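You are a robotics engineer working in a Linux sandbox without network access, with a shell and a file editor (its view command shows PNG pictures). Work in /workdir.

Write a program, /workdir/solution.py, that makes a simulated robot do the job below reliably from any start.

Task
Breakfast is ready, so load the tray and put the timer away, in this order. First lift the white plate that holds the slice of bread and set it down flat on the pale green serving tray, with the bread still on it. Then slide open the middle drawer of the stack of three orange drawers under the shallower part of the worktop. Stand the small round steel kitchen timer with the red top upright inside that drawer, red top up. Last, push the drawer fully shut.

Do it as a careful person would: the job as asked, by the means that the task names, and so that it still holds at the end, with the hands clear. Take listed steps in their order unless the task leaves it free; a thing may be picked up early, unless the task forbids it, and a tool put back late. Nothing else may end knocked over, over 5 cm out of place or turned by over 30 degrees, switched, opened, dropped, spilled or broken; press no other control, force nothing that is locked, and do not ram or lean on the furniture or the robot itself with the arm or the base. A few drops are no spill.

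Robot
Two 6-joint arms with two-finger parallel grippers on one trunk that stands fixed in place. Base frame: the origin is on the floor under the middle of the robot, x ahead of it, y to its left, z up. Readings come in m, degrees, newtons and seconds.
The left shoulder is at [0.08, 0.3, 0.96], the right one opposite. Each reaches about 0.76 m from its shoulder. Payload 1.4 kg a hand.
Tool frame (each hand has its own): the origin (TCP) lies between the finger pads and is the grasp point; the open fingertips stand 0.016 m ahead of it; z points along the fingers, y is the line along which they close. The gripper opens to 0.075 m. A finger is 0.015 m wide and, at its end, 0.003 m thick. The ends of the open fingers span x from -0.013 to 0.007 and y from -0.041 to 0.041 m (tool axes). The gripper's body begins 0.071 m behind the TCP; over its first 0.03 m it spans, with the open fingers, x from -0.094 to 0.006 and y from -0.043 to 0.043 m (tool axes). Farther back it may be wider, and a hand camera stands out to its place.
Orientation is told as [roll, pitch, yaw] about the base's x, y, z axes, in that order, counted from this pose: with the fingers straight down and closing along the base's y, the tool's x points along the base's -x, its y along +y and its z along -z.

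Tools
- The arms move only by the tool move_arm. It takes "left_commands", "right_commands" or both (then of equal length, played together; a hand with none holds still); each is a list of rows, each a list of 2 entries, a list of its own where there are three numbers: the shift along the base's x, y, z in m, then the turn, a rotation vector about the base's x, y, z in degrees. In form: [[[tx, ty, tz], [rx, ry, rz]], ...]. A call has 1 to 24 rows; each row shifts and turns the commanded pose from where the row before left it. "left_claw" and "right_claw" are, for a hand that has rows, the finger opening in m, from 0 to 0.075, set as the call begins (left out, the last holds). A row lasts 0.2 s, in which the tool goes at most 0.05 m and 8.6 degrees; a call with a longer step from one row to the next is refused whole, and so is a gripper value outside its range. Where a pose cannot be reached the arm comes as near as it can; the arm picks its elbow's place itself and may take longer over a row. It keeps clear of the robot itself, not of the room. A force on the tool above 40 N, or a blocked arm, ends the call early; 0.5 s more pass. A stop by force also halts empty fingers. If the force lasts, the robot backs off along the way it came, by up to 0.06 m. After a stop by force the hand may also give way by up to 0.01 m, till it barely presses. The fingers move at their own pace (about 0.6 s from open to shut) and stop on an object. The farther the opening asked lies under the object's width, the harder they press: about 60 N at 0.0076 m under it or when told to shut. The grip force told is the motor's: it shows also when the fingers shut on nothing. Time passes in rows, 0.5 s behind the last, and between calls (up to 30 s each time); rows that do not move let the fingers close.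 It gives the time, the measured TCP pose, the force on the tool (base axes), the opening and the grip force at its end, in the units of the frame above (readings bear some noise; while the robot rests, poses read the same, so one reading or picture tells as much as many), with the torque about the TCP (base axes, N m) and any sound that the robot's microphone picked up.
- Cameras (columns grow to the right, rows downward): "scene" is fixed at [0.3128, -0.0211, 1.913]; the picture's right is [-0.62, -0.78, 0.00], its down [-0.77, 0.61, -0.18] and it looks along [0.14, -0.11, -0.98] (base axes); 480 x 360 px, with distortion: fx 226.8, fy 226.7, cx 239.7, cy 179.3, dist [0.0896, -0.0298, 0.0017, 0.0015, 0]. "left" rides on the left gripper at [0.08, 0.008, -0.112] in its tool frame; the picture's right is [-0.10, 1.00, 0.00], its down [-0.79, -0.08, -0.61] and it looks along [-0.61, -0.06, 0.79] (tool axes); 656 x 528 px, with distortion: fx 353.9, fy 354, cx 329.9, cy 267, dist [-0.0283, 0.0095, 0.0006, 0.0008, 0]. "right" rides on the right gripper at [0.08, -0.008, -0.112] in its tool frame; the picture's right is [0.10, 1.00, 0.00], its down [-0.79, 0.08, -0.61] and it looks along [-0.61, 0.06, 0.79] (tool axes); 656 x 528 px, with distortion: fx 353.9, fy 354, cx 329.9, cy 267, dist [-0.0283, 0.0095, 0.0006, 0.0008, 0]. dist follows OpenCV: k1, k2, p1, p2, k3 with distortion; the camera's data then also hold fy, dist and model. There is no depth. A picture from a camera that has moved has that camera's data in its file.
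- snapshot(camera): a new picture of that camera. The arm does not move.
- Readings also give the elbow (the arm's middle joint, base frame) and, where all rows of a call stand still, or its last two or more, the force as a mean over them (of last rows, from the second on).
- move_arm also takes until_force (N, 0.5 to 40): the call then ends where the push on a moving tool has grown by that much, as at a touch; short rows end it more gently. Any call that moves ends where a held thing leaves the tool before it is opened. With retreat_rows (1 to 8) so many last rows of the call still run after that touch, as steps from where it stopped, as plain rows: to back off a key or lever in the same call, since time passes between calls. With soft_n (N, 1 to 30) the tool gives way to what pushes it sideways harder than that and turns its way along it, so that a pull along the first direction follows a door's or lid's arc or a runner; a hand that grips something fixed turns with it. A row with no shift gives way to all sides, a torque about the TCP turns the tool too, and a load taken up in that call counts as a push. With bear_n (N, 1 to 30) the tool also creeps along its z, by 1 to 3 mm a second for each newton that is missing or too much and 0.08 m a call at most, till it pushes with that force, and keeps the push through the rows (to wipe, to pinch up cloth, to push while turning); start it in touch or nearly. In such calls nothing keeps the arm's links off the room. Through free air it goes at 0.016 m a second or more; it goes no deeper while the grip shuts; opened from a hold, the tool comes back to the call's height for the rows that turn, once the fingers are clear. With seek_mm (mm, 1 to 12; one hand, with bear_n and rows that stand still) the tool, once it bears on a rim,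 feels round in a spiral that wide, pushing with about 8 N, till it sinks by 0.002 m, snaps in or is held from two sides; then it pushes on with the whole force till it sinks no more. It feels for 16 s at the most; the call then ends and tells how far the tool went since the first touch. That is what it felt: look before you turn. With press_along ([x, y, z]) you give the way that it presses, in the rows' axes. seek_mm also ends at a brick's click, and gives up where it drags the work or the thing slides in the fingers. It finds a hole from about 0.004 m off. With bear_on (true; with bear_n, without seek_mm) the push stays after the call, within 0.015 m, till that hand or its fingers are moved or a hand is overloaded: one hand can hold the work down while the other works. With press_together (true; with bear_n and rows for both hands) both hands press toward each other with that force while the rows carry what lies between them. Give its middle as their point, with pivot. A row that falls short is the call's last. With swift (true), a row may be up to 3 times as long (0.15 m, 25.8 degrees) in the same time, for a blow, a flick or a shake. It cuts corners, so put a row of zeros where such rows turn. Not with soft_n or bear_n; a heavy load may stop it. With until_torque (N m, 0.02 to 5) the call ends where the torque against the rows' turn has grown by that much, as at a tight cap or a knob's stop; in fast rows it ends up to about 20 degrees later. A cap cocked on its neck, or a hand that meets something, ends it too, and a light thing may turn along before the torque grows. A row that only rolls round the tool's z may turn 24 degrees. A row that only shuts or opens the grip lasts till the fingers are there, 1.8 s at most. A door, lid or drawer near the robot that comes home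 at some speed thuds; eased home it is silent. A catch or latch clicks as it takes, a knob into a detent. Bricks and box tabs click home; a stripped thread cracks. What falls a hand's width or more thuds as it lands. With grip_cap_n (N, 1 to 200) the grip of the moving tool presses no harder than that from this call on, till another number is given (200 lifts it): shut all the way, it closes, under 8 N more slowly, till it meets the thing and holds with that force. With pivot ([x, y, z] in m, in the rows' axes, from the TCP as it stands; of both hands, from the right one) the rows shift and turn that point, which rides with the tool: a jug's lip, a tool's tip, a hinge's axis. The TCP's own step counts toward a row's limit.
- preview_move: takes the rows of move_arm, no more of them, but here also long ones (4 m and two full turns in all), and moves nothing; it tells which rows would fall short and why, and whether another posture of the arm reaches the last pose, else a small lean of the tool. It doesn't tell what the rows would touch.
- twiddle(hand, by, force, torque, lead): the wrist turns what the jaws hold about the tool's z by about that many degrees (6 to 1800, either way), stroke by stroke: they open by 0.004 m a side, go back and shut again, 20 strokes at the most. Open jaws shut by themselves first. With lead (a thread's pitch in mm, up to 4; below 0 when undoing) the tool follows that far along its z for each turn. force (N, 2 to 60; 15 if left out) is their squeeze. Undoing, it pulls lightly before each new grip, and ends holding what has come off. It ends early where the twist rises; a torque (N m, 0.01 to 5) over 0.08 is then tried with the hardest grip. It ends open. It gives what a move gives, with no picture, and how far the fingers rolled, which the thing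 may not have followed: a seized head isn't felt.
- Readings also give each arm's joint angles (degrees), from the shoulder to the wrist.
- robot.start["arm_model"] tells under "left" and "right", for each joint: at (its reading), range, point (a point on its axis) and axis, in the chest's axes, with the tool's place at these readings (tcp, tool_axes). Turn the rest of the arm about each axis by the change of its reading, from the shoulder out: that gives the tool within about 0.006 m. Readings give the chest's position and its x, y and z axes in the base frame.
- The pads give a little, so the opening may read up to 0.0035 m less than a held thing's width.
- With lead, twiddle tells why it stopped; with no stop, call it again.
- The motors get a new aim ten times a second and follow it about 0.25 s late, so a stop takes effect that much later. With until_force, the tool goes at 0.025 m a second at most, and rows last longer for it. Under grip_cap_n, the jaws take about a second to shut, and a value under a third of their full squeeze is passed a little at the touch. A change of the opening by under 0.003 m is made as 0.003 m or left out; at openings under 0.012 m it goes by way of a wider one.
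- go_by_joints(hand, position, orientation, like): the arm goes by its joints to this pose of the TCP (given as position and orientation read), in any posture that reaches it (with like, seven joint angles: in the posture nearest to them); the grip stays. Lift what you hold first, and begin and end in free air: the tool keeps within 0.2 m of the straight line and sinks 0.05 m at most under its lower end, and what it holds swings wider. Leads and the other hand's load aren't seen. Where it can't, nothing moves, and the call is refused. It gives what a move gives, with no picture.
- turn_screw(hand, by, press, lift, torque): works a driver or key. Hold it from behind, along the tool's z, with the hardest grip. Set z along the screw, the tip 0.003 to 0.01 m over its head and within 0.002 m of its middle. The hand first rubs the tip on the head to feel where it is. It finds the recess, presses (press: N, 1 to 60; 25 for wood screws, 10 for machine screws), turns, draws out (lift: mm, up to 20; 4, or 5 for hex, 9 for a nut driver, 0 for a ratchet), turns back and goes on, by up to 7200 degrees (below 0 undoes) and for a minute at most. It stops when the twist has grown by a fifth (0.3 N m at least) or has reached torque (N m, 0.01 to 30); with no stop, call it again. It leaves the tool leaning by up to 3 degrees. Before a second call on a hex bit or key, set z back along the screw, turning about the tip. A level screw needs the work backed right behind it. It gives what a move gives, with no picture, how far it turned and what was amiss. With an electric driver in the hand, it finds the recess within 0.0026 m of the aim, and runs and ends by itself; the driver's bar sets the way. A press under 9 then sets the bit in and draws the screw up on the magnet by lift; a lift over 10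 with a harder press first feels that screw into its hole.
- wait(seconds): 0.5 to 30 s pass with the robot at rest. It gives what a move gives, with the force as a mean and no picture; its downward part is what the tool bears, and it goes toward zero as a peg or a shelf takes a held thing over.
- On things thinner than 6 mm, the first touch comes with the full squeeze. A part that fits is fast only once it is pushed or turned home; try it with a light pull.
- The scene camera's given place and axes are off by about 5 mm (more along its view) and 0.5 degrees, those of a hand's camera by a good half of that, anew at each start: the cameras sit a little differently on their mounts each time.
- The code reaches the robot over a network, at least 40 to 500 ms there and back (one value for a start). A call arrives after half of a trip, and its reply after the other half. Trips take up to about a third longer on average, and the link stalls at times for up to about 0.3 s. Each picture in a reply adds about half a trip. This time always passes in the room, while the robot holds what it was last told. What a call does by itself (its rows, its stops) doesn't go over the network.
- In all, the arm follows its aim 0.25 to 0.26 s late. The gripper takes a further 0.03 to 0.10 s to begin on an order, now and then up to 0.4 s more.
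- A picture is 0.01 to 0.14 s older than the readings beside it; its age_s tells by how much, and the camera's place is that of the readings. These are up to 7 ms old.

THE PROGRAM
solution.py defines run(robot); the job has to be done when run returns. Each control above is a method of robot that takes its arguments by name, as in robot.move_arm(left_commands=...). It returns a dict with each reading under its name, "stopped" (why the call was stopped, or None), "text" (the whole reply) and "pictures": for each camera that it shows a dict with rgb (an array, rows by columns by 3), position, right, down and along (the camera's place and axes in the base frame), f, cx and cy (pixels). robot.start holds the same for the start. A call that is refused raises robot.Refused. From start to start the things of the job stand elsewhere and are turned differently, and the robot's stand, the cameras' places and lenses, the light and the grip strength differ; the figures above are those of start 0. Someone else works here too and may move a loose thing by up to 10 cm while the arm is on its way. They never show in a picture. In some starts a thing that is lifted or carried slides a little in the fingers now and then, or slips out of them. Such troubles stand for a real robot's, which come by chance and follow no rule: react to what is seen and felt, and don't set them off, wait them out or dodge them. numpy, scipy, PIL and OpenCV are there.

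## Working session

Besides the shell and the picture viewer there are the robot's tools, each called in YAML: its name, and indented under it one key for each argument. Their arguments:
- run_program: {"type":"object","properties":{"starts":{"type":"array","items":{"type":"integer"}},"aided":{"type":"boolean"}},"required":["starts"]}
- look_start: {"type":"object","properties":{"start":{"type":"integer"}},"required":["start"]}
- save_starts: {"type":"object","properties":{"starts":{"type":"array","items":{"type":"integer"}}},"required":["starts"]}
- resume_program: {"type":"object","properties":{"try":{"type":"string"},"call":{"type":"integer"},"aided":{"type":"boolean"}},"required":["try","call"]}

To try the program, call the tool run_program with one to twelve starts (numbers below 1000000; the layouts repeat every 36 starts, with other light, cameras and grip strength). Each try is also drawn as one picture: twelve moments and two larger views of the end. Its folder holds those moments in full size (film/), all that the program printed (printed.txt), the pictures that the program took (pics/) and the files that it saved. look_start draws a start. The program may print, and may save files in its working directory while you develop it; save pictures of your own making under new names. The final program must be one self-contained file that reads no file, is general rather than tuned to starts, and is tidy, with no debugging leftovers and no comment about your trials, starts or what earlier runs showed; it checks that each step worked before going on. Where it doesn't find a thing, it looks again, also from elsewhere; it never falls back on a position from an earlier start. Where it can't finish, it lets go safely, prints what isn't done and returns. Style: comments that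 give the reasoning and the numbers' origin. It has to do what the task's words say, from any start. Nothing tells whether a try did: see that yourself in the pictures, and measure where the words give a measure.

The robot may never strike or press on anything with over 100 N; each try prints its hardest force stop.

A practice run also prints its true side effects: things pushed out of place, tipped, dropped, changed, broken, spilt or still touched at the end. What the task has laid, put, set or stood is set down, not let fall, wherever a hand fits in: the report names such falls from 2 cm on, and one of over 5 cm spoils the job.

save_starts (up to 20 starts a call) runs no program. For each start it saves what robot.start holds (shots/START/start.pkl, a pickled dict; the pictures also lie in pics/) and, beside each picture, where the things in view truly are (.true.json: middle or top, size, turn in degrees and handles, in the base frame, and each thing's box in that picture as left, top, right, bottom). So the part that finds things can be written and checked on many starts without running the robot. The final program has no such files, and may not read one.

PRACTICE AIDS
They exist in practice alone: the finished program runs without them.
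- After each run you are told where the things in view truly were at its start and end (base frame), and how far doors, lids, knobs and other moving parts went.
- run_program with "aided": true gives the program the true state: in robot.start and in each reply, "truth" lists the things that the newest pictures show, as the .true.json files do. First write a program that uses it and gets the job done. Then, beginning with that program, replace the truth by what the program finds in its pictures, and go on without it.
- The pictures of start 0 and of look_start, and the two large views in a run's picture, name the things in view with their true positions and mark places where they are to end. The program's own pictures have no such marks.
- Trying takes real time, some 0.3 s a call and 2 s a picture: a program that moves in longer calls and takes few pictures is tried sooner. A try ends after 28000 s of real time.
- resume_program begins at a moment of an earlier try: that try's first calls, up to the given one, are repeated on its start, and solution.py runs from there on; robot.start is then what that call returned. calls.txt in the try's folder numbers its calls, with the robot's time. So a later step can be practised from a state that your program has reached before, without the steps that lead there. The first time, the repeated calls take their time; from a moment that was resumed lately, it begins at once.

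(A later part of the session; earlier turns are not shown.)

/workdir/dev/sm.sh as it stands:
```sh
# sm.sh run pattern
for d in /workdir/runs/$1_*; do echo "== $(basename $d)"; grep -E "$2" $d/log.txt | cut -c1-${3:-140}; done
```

run_program:
  starts: [1009,1032,1010,1013,1043]
  aided: true

```text
start 1009: the program ran to its end; ended at 163 s after 109 calls; force stops 0; side effects: none; picture: runs/040_start1009/film.png
truly, at the start (base frame, m): side plate middle [0.65, 0.14, 0.924], turned -90.0 degrees; serving tray top [0.689, -0.156, 0.917], turned -178.0 degrees; linen drawer middle [0.813, 0.542, 0.535], slid to 0.0 (shut 0.0, open 0.4); dial middle [0.495, 0.24, 0.962], turned to 0.0 degrees (shut 0.0, open 355.0); serving tray middle [0.689, -0.156, 0.923], turned -179.0 degrees; tea drawer middle [0.657, -0.49, 0.767], slid to 0.0 (shut 0.0, open 0.4); slice of bread middle [0.649, 0.14, 0.927]; saucer middle [0.57, -0.65, 0.924], turned -90.0 degrees; tea bag middle [0.57, -0.65, 0.924], turned -90.0 degrees; tea bag middle [0.57, -0.65, 0.932], turned -65.0 degrees; utensil drawer middle [0.657, 0.017, 0.767], slid to 0.0 (shut 0.0, open 0.4)
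truly, at the end (base frame, m): side plate middle [0.718, -0.152, 0.927], turned -98.0 degrees; serving tray top [0.689, -0.156, 0.917], turned -178.0 degrees; linen drawer middle [0.813, 0.542, 0.535], slid to 0.0 (shut 0.0, open 0.4); kitchen timer middle [0.495, 0.24, 0.931], turned -90.0 degrees
truly, parts that move: linen drawer slides from 0 (shut) to 400 (open) mm: 0 at the start, 0 to 0 on the way, 0 at the end; dial turns from 0 (shut) to 355 (open) degrees: 0 at the start, 0 to 0 on the way, 0 at the end; tea drawer slides from 0 (shut) to 400 (open) mm: 0 at the start, 0 to 0 on the way, 0 at the end; utensil drawer slides from 0 (shut) to 400 (open) mm: 0 at the start, 0 to 0 on the way, 0 at the end; kettle switch turns from 0 (shut) to 14 (open) degrees: 0 at the start, 0 to 0 on the way, 0 at the end; kettle lid turns from 0 (shut) to 82 (open) degrees: -0 at the start, -0 to -0 on the way, -0 at the end; cutlery drawer slides from 0 (shut) to 400 (open) mm: 0 at the start, 0 to 0 on the way, 0 at the end; disposal switch turns from -7 (shut) to 7 (open) degrees: -7 at the start, -7 to -7 on the way, -7 at the end
Not done: drawer open, timer in the drawer, drawer shut (the finger got no hold on the drawer).

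start 1032: the program ran to its end; ended at 236 s after 151 calls; force stops 0; side effects: none; picture: runs/040_start1032/film.png
truly, at the start (base frame, m): side plate middle [0.7, -0.01, 0.924], turned -90.0 degrees; serving tray top [0.717, -0.342, 0.917], turned -170.0 degrees; linen drawer middle [0.863, 0.392, 0.535], slid to 0.0 (shut 0.0, open 0.4); kitchen timer middle [0.545, 0.09, 0.931], turned -90.0 degrees; dial middle [0.545, 0.09, 0.962], turned to 0.0 degrees (shut 0.0, open 355.0); serving tray middle [0.717, -0.342, 0.923], turned -172.0 degrees; utensil drawer middle [0.707, -0.133, 0.767], slid to 0.0 (shut 0.0, open 0.4); slice of bread middle [0.699, -0.01, 0.927]
truly, at the end (base frame, m): side plate middle [0.76, -0.329, 0.927], turned -90.0 degrees; serving tray top [0.717, -0.342, 0.917], turned -171.0 degrees; linen drawer middle [0.863, 0.392, 0.535], slid to 0.0 (shut 0.0, open 0.4); kitchen timer middle [0.548, 0.094, 0.931], turned -84.0 degrees
truly, parts that move: linen drawer slides from 0 (shut) to 400 (open) mm: 0 at the start, 0 to 375 on the way, 0 at the end; dial turns from 0 (shut) to 355 (open) degrees: 0 at the start, 0 to 0 on the way, 0 at the end; utensil drawer slides from 0 (shut) to 400 (open) mm: 0 at the start, 0 to 0 on the way, 0 at the end; kettle switch turns from 0 (shut) to 14 (open) degrees: 0 at the start, 0 to 0 on the way, 0 at the end; tea drawer slides from 0 (shut) to 400 (open) mm: 0 at the start, 0 to 0 on the way, 0 at the end; kettle lid turns from 0 (shut) to 82 (open) degrees: -0 at the start, -0 to -0 on the way, -0 at the end; cutlery drawer slides from 0 (shut) to 400 (open) mm: 0 at the start, 0 to 0 on the way, -0 at the end; disposal switch turns from -7 (shut)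 to 7 (open) degrees: -7 at the start, -7 to -7 on the way, -7 at the end

start 1010: the program ran to its end; ended at 314 s after 182 calls; force stops 0; side effects: none; picture: runs/040_start1010/film.png
truly, at the start (base frame, m): side plate middle [0.75, -0.06, 0.924], turned -90.0 degrees; serving tray top [0.775, -0.344, 0.917], turned -1.0 degrees; linen drawer middle [0.913, 0.342, 0.535], slid to 0.0 (shut 0.0, open 0.4); kitchen timer middle [0.595, 0.04, 0.931], turned -90.0 degrees; dial middle [0.595, 0.04, 0.962], turned to 0.0 degrees (shut 0.0, open 355.0); serving tray middle [0.775, -0.344, 0.923], turned -2.0 degrees; utensil drawer middle [0.757, -0.183, 0.767], slid to 0.0 (shut 0.0, open 0.4); slice of bread middle [0.749, -0.06, 0.927]
truly, at the end (base frame, m): side plate middle [0.823, -0.336, 0.927], turned -104.0 degrees; serving tray top [0.775, -0.344, 0.917], turned -1.0 degrees; linen drawer middle [0.913, 0.342, 0.535], slid to -0.0 (shut 0.0, open 0.4); kitchen timer middle [0.972, 0.342, 0.47], turned -41.0 degrees
truly, parts that move: linen drawer slides from 0 (shut) to 400 (open) mm: 0 at the start, 0 to 373.4 on the way, -0 at the end; dial turns from 0 (shut) to 355 (open) degrees: 0 at the start, 0 to 1.2 on the way, 1 at the end; utensil drawer slides from 0 (shut) to 400 (open) mm: 0 at the start, 0 to 0 on the way, 0 at the end; kettle switch turns from 0 (shut) to 14 (open) degrees: 0 at the start, 0 to 0 on the way, 0 at the end; tea drawer slides from 0 (shut) to 400 (open) mm: 0 at the start, 0 to 0 on the way, 0 at the end; kitchen scale tare button slides from 0 (shut) to 2 (open) mm: -0 at the start, -0 to -0 on the way, -0 at the end; kettle lid turns from 0 (shut) to 82 (open) degrees: -0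 at the start, -0 to -0 on the way, -0 at the end; disposal switch turns from -7 (shut) to 7 (open) degrees: -7 at the start, -7 to -7 on the way, -7 at the end

start 1013: the program ran to its end; ended at 251 s after 131 calls; force stops 0; side effects: none; picture: runs/040_start1013/film.png
truly, at the start (base frame, m): side plate middle [0.75, -0.06, 0.924], turned -90.0 degrees; serving tray top [0.75, -0.387, 0.917], turned 8.0 degrees; linen drawer middle [0.913, 0.342, 0.535], slid to 0.0 (shut 0.0, open 0.4); kitchen timer middle [0.595, 0.04, 0.931], turned -90.0 degrees; dial middle [0.595, 0.04, 0.962], turned to 0.0 degrees (shut 0.0, open 355.0); serving tray middle [0.75, -0.387, 0.923], turned 7.0 degrees; utensil drawer middle [0.757, -0.183, 0.767], slid to 0.0 (shut 0.0, open 0.4); slice of bread middle [0.749, -0.06, 0.927]
truly, at the end (base frame, m): side plate middle [0.785, -0.384, 0.927], turned -91.0 degrees; serving tray top [0.75, -0.387, 0.917], turned 8.0 degrees; linen drawer middle [0.913, 0.342, 0.535], slid to -0.0 (shut 0.0, open 0.4); kitchen timer middle [0.596, 0.041, 0.931], turned -88.0 degrees
truly, parts that move: linen drawer slides from 0 (shut) to 400 (open) mm: 0 at the start, 0 to 373.2 on the way, -0 at the end; dial turns from 0 (shut) to 355 (open) degrees: 0 at the start, 0 to 0 on the way, -0 at the end; utensil drawer slides from 0 (shut) to 400 (open) mm: 0 at the start, 0 to 0 on the way, 0 at the end; kettle switch turns from 0 (shut) to 14 (open) degrees: 0 at the start, 0 to 0 on the way, 0 at the end; kitchen scale tare button slides from 0 (shut) to 2 (open) mm: -0 at the start, -0 to -0 on the way, -0 at the end; disposal switch turns from -7 (shut) to 7 (open) degrees: -7 at the start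, -7 to -7 on the way, -7 at the end; cutlery drawer slides from 0 (shut) to 400 (open) mm: 0 at the start, 0 to 0 on the way, -0 at the end

start 1043: the program ran to its end; ended at 308 s after 176 calls; force stops 0; side effects: none; picture: runs/040_start1043/film.png
truly, at the start (base frame, m): side plate middle [0.65, -0.06, 0.924], turned -90.0 degrees; serving tray top [0.687, -0.409, 0.917], turned 1.0 degrees; linen drawer middle [0.813, 0.342, 0.535], slid to 0.0 (shut 0.0, open 0.4); kitchen timer middle [0.495, 0.04, 0.931], turned -90.0 degrees; dial middle [0.495, 0.04, 0.962], turned to 0.0 degrees (shut 0.0, open 355.0); utensil drawer middle [0.657, -0.183, 0.767], slid to 0.0 (shut 0.0, open 0.4); serving tray middle [0.687, -0.409, 0.923], turned 0.0 degrees; slice of bread middle [0.649, -0.06, 0.927]; disposal switch middle [0.63, 0.633, 0.77], turned to -7.0 degrees (shut -7.0, open 7.0); cutlery drawer middle [0.816, 0.342, 0.767], slid to 0.0 (shut 0.0, open 0.4)
truly, at the end (base frame, m): side plate middle [0.748, -0.4, 0.927], turned -79.0 degrees; serving tray top [0.687, -0.409, 0.917], turned 1.0 degrees; linen drawer middle [0.813, 0.342, 0.535], slid to 0.0 (shut 0.0, open 0.4); kitchen timer middle [0.881, 0.317, 0.47], turned -56.0 degrees
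truly, parts that move: linen drawer slides from 0 (shut) to 400 (open) mm: 0 at the start, 0 to 343.7 on the way, 0 at the end; dial turns from 0 (shut) to 355 (open) degrees: 0 at the start, 0 to 3.7 on the way, 1 at the end; utensil drawer slides from 0 (shut) to 400 (open) mm: 0 at the start, 0 to 0 on the way, 0 at the end; disposal switch turns from -7 (shut) to 7 (open) degrees: -7 at the start, -7 to -7 on the way, -7 at the end; cutlery drawer slides from 0 (shut) to 400 (open) mm: 0 at the start, 0 to 0 on the way, -0 at the end; kettle switch turns from 0 (shut) to 14 (open) degrees: 0 at the start, 0 to 0 on the way, 0 at the end; tea drawer slides from 0 (shut) to 400 (open) mm: 0 at the start, 0 to 0 on the way, 0 at the end; kitchen scale tare button slides from 0 (shut) to 2 (open) mm: -0 at the start, -0 to -0 on the way, -0 at the end
```

```bash
cd /workdir/dev; bash sm.sh 040 "\] (grip|hop|down|open|STOP|TXT|plate in|squeeze|in hand|floor|let go|off|home|locate up)" 130; cat ../runs/040*/printed.txt
```

```text
== 040_start1009
[8] plate in tray [-0.0369  0.2962] 
[20] grip 0.0046 [0.5566 0.1299 0.9581] | [0.655, 0.141, 0.927] tilt 3
[22] hop 0.0046 [ 0.6189 -0.1545  0.9549] | [0.717, -0.152, 0.928] tilt 1
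[23] down 0.0046 [ 0.6193 -0.1544  0.9542] | [0.717, -0.152, 0.928] tilt 1
[24] down 0.0046 [ 0.6195 -0.1538  0.9536] | [0.718, -0.152, 0.928] tilt 2
[26] open 0.0145 [ 0.6195 -0.1539  0.9533] | [0.718, -0.152, 0.927] tilt 0
[33] plate in tray [0.0299 0.0019] 
== 040_start1010
[8] plate in tray [-0.0363  0.2802] 
[23] grip 0.0043 [ 0.6804 -0.0901  0.934 ] | [0.755, -0.058, 0.926] tilt 2
[25] hop 0.0039 [ 0.7307 -0.3471  0.9345] | [0.823, -0.336, 0.929] tilt 3
[26] down 0.0039 [ 0.7312 -0.3484  0.9335] | [0.823, -0.336, 0.929] tilt 2
[27] down 0.0039 [ 0.7312 -0.3485  0.9336] | [0.823, -0.336, 0.929] tilt 2
[29] open 0.0138 [ 0.7313 -0.3469  0.9341] | [0.824, -0.336, 0.927] tilt 0
[36] plate in tray [0.049  0.0069] 
[105] squeeze 0.0285 51.2 0.3704 [0.3725, -0.0]
[110] locate upright timer [0.591  0.0444 0.914 ] 0.7 
[122] grip 0.0607 [0.5971 0.0328 0.9361] | [0.594, 0.039, 0.931] tilt 0
[130] in hand [ 0.0019 -0.002  -0.0035] 
[144] floor [0.5975 0.3438 0.5098] | [0.598, 0.342, 0.47] tilt 1
[146] let go [0.5997 0.3441 0.5105] | [0.599, 0.342, 0.47] tilt 0
[147] off [0.5855 0.3362 0.5927] | [0.599, 0.342, 0.47] tilt 0
[150] locate upright timer [0.5959 0.3446 0.452 ] 0.82 
[164] home [0.1679 0.2489 0.6608] [-5.9, -0.1, 4.3] [0.0001, -0.0]
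== 040_start1013
[8] plate in tray [0.038  0.3274] 
[20] grip 0.0043 [ 0.6678 -0.0775  0.9339] | [0.754, -0.059, 0.927] tilt 4
[22] hop 0.0043 [ 0.6968 -0.3989  0.931 ] | [0.784, -0.384, 0.929] tilt 2
[23] down 0.0043 [ 0.6972 -0.3995  0.9304] | [0.785, -0.384, 0.928] tilt 2
[24] down 0.0043 [ 0.6972 -0.3996  0.9297] | [0.785, -0.384, 0.928] tilt 1
[26] open 0.0144 [ 0.6972 -0.3981  0.9298] | [0.785, -0.384, 0.927] tilt 0
[33] plate in tray [ 0.0328 -0.0025] 
[95] squeeze 0.0335 57.6 0.3784 [0.3732, -0.0]
[100] locate upright timer [0.6065 0.0355 0.914 ] 0.72 
[114] home [0.1575 0.2539 0.6536] [-21.6, -2.0, 13.3] [-0.0, -0.0]
== 040_start1032
[8] plate in tray [0.0327 0.3245] 
[20] grip 0.0041 [ 0.6257 -0.0177  0.9465] | [0.712, -0.008, 0.927] tilt 3
[22] hop 0.0041 [ 0.6709 -0.34    0.9436] | [0.758, -0.328, 0.927] tilt 0
[23] down 0.0041 [ 0.6726 -0.3406  0.945 ] | [0.759, -0.329, 0.928] tilt 1
[24] down 0.0041 [ 0.6739 -0.3408  0.9454] | [0.761, -0.329, 0.928] tilt 2
[26] open 0.014 [ 0.6744 -0.3411  0.9462] | [0.76, -0.329, 0.927] tilt 0
[33] plate in tray [0.0445 0.0061] 
[115] squeeze 0.0192 40.5 0.3663 [0.375, -0.0]
[120] locate upright timer [0.5481 0.0926 0.914 ] 0.75 
[134] home [0.1616 0.2478 0.6803] [-10.7, -0.7, 6.2] [-0.0, -0.0]
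== 040_start1043
[8] plate in tray [-0.0529  0.3474] 
[23] grip 0.0047 [ 0.5822 -0.0557  0.9286] | [0.657, -0.058, 0.927] tilt 4
[25] hop 0.0049 [ 0.6623 -0.4074  0.9254] | [0.746, -0.4, 0.928] tilt 1
[26] down 0.0049 [ 0.6631 -0.4087  0.924 ] | [0.747, -0.4, 0.928] tilt 1
[27] down 0.0049 [ 0.6631 -0.4088  0.9238] | [0.747, -0.4, 0.928] tilt 1
[29] open 0.0137 [ 0.6638 -0.4095  0.9252] | [0.748, -0.4, 0.927] tilt 0
[36] plate in tray [0.0624 0.0083] 
[102] squeeze 0.0191 25.4 0.341 [0.3437, -0.0]
[107] locate upright timer [0.5409 0.0553 0.914 ] 0.77 
[119] grip 0.0614 [0.5493 0.0687 0.9375] | [0.549, 0.071, 0.931] tilt 0
[124] in hand [0.0027 0.0011 0.0354] 
[136] floor [0.5338 0.3198 0.474 ] | [0.535, 0.317, 0.47] tilt 1
[138] let go [0.5362 0.3198 0.4751] | [0.538, 0.317, 0.47] tilt 0
[139] off [0.5227 0.322  0.5595] | [0.538, 0.317, 0.47] tilt 0
[142] locate upright timer [0.5352 0.2959 0.452 ] 0.84 
[156] home [0.1633 0.2549 0.668 ] [-9.2, -0.6, 7.9] [-0.0, -0.0]
Not done: drawer open, timer in the drawer, drawer shut (the finger got no hold on the drawer).
```

```bash
cd /workdir/dev; wc -l p*.py; cat p0_head.py p1_arm.py
```

```text
   35 p0_head.py
  234 p1_arm.py
  193 p2_see.py
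   45 p3_plan.py
  601 p4_job.py
   12 plot.py
 1120 total
"""Set the plate on the tray, open the middle drawer, stand the timer in it and shut it again.

The scene camera gives the places to about 1 cm. The hand cameras refine the plate and the timer
relative to the fingers, and the drawer is found by touch.
"""
import itertools

import cv2
import numpy as np
from scipy.spatial.transform import Rotation

X, Y, UP = np.eye(3)

# The furniture, measured in the pictures and by touch. The kitchen frame lies on the floor under
# the outer corner of the worktop's step, with x into the cabinets and y to the left.
WORKTOP, SLAB = 0.914, 0.038            # height and thickness of the stone
STEP = 0.152                            # the shallower part's edge
FRONT, MIDDLE = 0.174, 0.249            # face and middle of the drawer stack
PANEL, PANEL_TOP = 0.021, 0.680         # the middle drawer's front: thickness and top edge
GAP = 0.022                             # the slit above it, its only handle
DRAWER_FLOOR = 0.452                    # with the towel that lies in it

# The things, measured in the pictures.
PLATE_RADIUS, PLATE_TOP = 0.1, 0.934
RIM_SLOPE, PLATE_WEIGHT = 21, 4.1       # degrees; N, from the arm's sag under it
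TRAY_HALF, TRAY_TOP, TRAY_FLOOR = (0.2, 0.154), 0.933, 0.917
TIMER_RADIUS, TIMER_HEIGHT = 0.031, 0.064
CAP_RADIUS, CAP_HEIGHT = 0.0303, 0.058  # the red top: radius, and its middle above the foot
TIMER_WEIGHT = 1.0


class Unfinished(Exception):
    """A step cannot be completed."""


# ---------------------------------------------------------------- the arms

# Link lengths and joint ranges as robot.start["arm_model"] gives them. The joints here are
# base yaw, shoulder, elbow, wrist pitch, wrist yaw and roll, in degrees.
UPPER_ARM, FOREARM, ELBOW_BEND, WRIST, HAND, TCP_OFFSET = 0.264, 0.2523, 13.75, 0.074, 0.1662, 0.0442
# The elbow is kept 10 degrees from straight: beyond, it can snap through to its other side.
LOWEST = np.array([-140, -88, 24, -88, -88, -118])
HIGHEST = np.array([140, 118, 175, 88, 88, 118])
SIDE = {'left': 1, 'right': -1}
FINGERS_DOWN = np.diag([-1.0, 1.0, -1.0])
TIP = 0.016                                             # fingertips ahead of the TCP
# Measured from how far each joint rests from its command: after moves either way, and pressing.
FRICTION = np.array([0.3, 0.7, 0.5, 0.6, 0.4, 0.35])    # degrees
STIFFNESS = np.array([80, 80, 80, 10, 10, 10])          # N m / rad


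def rotation(vector):
    return Rotation.from_rotvec(vector, degrees=True).as_matrix()


def turn(yaw):
    return rotation(yaw * UP)


def bearing(vector):
    return np.degrees(np.arctan2(vector[1], vector[0]))


def attitude(heading, tilt, spin):
    """Tool axes: fingers raised by tilt from straight down toward the heading, spun about themselves.
    At spin 0 they close level with the camera below; at +90 the camera is on their right."""
    return turn(heading) @ rotation(-tilt * Y) @ turn(spin) @ FINGERS_DOWN


def shoulder(hand):
    return np.array([0.06, 0.3 * SIDE[hand], 0.96])


def forward(hand, q):
    """TCP, tool axes and the places of shoulder, elbow and both wrist joints."""
    yaw, upper, elbow, pitch, sway, roll = np.radians(q)
    out = np.array([np.cos(yaw), np.sin(yaw), 0])

    def along(angle):
        return np.sin(angle) * out + np.cos(angle) * UP

    slope = upper + elbow + pitch
    joints = np.cumsum([shoulder(hand) + 0.02 * out, UPPER_ARM * along(upper),
                        FOREARM * along(upper + elbow - np.radians(ELBOW_BEND)), WRIST * along(slope)], 0)
    z = np.cos(sway) * along(slope) + np.sin(sway) * np.cross(UP, out)
    x = along(slope + np.pi / 2)
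    x = np.cos(roll) * x + np.sin(roll) * np.cross(z, x)
    return joints[-1] + HAND * z + TCP_OFFSET * x, np.column_stack([x, np.cross(z, x), z]), joints


def inverse(hand, position, axes):
    """Joints for a pose, elbow up. Out of reach gives an elbow below its range."""
    x, _, z = axes.T
    wrist = position - HAND * z - TCP_OFFSET * x - shoulder(hand)
    yaw = np.arctan2(wrist[1], wrist[0])
    out = np.array([np.cos(yaw), np.sin(yaw), 0])
    slope = (np.arctan2(z @ out, z[2]) + np.pi / 4) % (2 * np.pi) - np.pi / 4
    r, h = wrist @ out - 0.02 - WRIST * np.sin(slope), wrist[2] - WRIST * np.cos(slope)
    bend = np.arccos(np.clip((r * r + h * h - UPPER_ARM ** 2 - FOREARM ** 2) / (2 * UPPER_ARM * FOREARM), -1, 1))
    upper = np.arctan2(r, h) - np.arctan2(FOREARM * np.sin(bend), UPPER_ARM + FOREARM * np.cos(bend))
    elbow = bend + np.radians(ELBOW_BEND)
    level = np.cos(slope) * out - np.sin(slope) * UP
    return np.degrees([yaw, upper, elbow, slope - upper - elbow, np.arcsin(np.clip(z @ np.cross(UP, out), -1, 1)),
                       np.arctan2(x @ np.cross(z, level), x @ level)])


def joint_margin(q):
    return min((q - LOWEST).min(), (HIGHEST - q).min())


def within_range(q):
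    """Shoulder and wrist make up for a stretch that is cut short, so the hand stays on its line."""
    return np.clip(q + max(0, LOWEST[2] - q[2]) * np.array([0, -0.5, 1, -0.5, 0, 0]), LOWEST, HIGHEST)


def deflection(hand, q, force, point):
    """How far the commands must lead the joints to exert a force at a point of the tool frame."""
    def place(joints):
        position, axes, _ = forward(hand, joints)
        return position + axes @ point
    levers = np.array([place(q + 0.01 * d) - place(q) for d in np.eye(6)]) / np.radians(0.01)
    return np.degrees(levers @ force / STIFFNESS)


class Arm:
    """One soft arm. Commands lead each joint by its friction and by the sag seen in the last free move."""

    def __init__(self, robot, hand):
        self.robot, self.hand = robot, hand
        self.read(robot.start)
        self.command = self.q
        self.sag = np.zeros(6)
        self.lead = np.zeros(6)         # the part of the command that exerts a wanted force

    def read(self, reply):
        self.position = np.array(reply[self.hand + '_position'])
        self.axes = Rotation.from_euler('xyz', reply[self.hand + '_orientation'], degrees=True).as_matrix() @ FINGERS_DOWN
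        self.q = inverse(self.hand, self.position, self.axes)
        self.inverted = reply[self.hand + '_joint angles'][3] < ELBOW_BEND
        self.force = np.array(reply[self.hand + '_wrist_force'])
        self.width = reply[self.hand + '_width']
        self.squeeze = reply[self.hand + '_grasp_force']
        self.stopped = reply.get('stopped')

    def holds(self):
        return self.squeeze > 10 and self.width > 0.002

    def point(self, offset):
        return self.position + self.axes @ offset

    def jump(self, q):
        """A move by joints: the only one that sets the command to a known pose."""
        position, axes, _ = forward(self.hand, q)
        angles = Rotation.from_matrix(axes @ FINGERS_DOWN).as_euler('xyz', degrees=True)
        # The robot counts mirrored for the two arms, and has a seventh, fixed joint.
        side = SIDE[self.hand]
        like = np.array([-side * q[0], q[1], 0, q[2], q[3], 90 + side * q[4], -side * q[5]])
        self.read(self.robot.go_by_joints(hand=self.hand, position=position.tolist(), orientation=angles.tolist(),
                                          like=like.tolist()))
        self.command = self.q if self.stopped else q

    def line(self, position, axes, step):
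        """Joints along the straight way to a pose, starting and ending gently."""
        swing = Rotation.from_matrix(axes @ self.axes.T).as_rotvec(degrees=True)
        length = max(np.linalg.norm(position - self.position), np.linalg.norm(swing) * 0.005)
        return [inverse(self.hand, self.position + t * (position - self.position), rotation(t * swing) @ self.axes)
                for t in ease(length / step)]

    def arc(self, q, step):
        """Joints along the straight way in joint space; a degree counts as 8 mm."""
        return [self.q + t * (q - self.q) for t in ease(np.abs(q - self.q).max() * 0.008 / step)]

    def aims(self, path, force=(0, 0, 0), at=(0, 0, TIP)):
        """For each row of a path of joints: the command, its share that exerts the force (one for
        all rows, or one for each) at a tool point, and the side of each joint's friction band."""
        before = self.q
        grind = np.clip((self.command - self.q - self.sag - self.lead) / FRICTION, -1, 1)
        rest = self.command - self.q - FRICTION * grind - self.sag
        for i, (q, push) in enumerate(zip(path, np.broadcast_to(force, (len(path), 3)))):
            grind = np.clip(grind + (q - before) / 0.05, -1, 1)
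            lead = deflection(self.hand, q, push, at)
            fade = max(0, 1 - (i + 1) / min(len(path), 4))
            yield within_range(q + self.sag + FRICTION * grind + fade * rest + (1 - fade) * lead), lead, grind
            before = q

    def follow(self, path, free=True, claw=None, **load):
        """Plays a path of joints. False if the robot stopped it."""
        if self.inverted:
            self.jump(within_range(self.q))
        start = self.q
        commands, leads, grinds = zip(*self.aims(path, **load))
        self.lead, grind = leads[-1], grinds[-1]
        if not self.send(commands, claw):
            return False
        if free:
            # A joint that moved to the end rests at the edge of its friction band; one that
            # did not follow lies inside the band, which therefore reaches at least that far.
            driven = (np.abs(grind) > 0.99) & ((np.abs(self.q - start) > 0.1) | ((path[-1] - self.q) * grind > 0))
            seen = self.command - self.q - self.lead - FRICTION * grind
            self.sag = np.clip(np.where(driven, seen, self.sag), -4, 4)
        return True

    def send(self, commands, claw=None):
        options = {} if claw is None else {self.hand + '_claw': claw}
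        poses = [forward(self.hand, self.command)[:2]]
        rows = []
        for q in commands:
            position, axes, _ = forward(self.hand, q)
            shift = position - poses[-1][0]
            swing = Rotation.from_matrix(axes @ poses[-1][1].T).as_rotvec(degrees=True)
            # A row may be 0.05 m and 8.6 degrees long.
            parts = int(max(np.linalg.norm(shift) / 0.048, np.linalg.norm(swing) / 8.4)) + 1
            for _ in range(parts):
                rows.append([(shift / parts).tolist(), (swing / parts).tolist()])
                poses.append((poses[-1][0] + shift / parts, rotation(swing / parts) @ poses[-1][1]))
        for first in range(0, len(rows), 24):
            reply = self.robot.move_arm(**{self.hand + '_commands': rows[first:first + 24]}, **options)
            self.read(reply)
            lag(self, poses[min(first + 24, len(rows))], commands[-1])  #D
            # After a stop, or a row that fell short, the robot goes on from where the arm is.
            if self.stopped or 'out of reach' in reply['text']:
                self.command, self.lead = self.q, np.zeros(6)
                return False
        self.command = commands[-1]
        return True

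    def go(self, position, axes=None, step=0.03, **options):
        return self.follow(self.line(position, self.axes if axes is None else axes, step), **options)

    def settle(self, position, axes, within=0.002, step=0.03, **options):
        """A free move, corrected from the readings till the TCP rests at the pose."""
        for _ in range(4):
            if not self.go(position, axes, step, **options):
                return False
            if np.linalg.norm(position - self.position) < within:
                break
        return True

    def feel(self, direction, reach, firm=1, **load):
        """Advances in steps of 3 mm. True at a touch: where the arm is soft, the tool stands 5 mm
        behind its command; where it is stiff (up to 5 N a mm), the push has grown by 8 N, twice what
        friction varies by. Both limits are multiplied by firm."""
        start = self.position
        travels = np.arange(0.003, reach, 0.003)
        path = [inverse(self.hand, start + travel * direction, self.axes) for travel in travels]
        made, pushes = [0, 0], []
        for travel, (command, self.lead, _) in zip(travels, list(self.aims(path, **load))):
            if not self.send([command]):
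                return True
            made.append((self.position - start) @ direction)
            pushes.append(-self.force @ direction)
            log('      feel', travel, made[-1], self.position, self.force)  #D
            stands = travel - made[-1] > 0.005 * firm and made[-1] - made[-3] < 0.003
            if stands or len(pushes) > 2 and pushes[-1] > np.median(pushes[:-1]) + 8 * firm:
                return True
        return False

    def grip(self, width):
        """Moves the fingers with the arm's command unchanged."""
        self.send([self.command] * 3, width)


def ease(rows):
    """Shares of the way after each row, slow at both ends, none longer than 1 / rows."""
    n = int(rows) + 3
    speed = np.minimum(np.minimum(np.arange(1, n + 1), np.arange(n, 0, -1)), 3)
    return np.cumsum(speed) / speed.sum()
```

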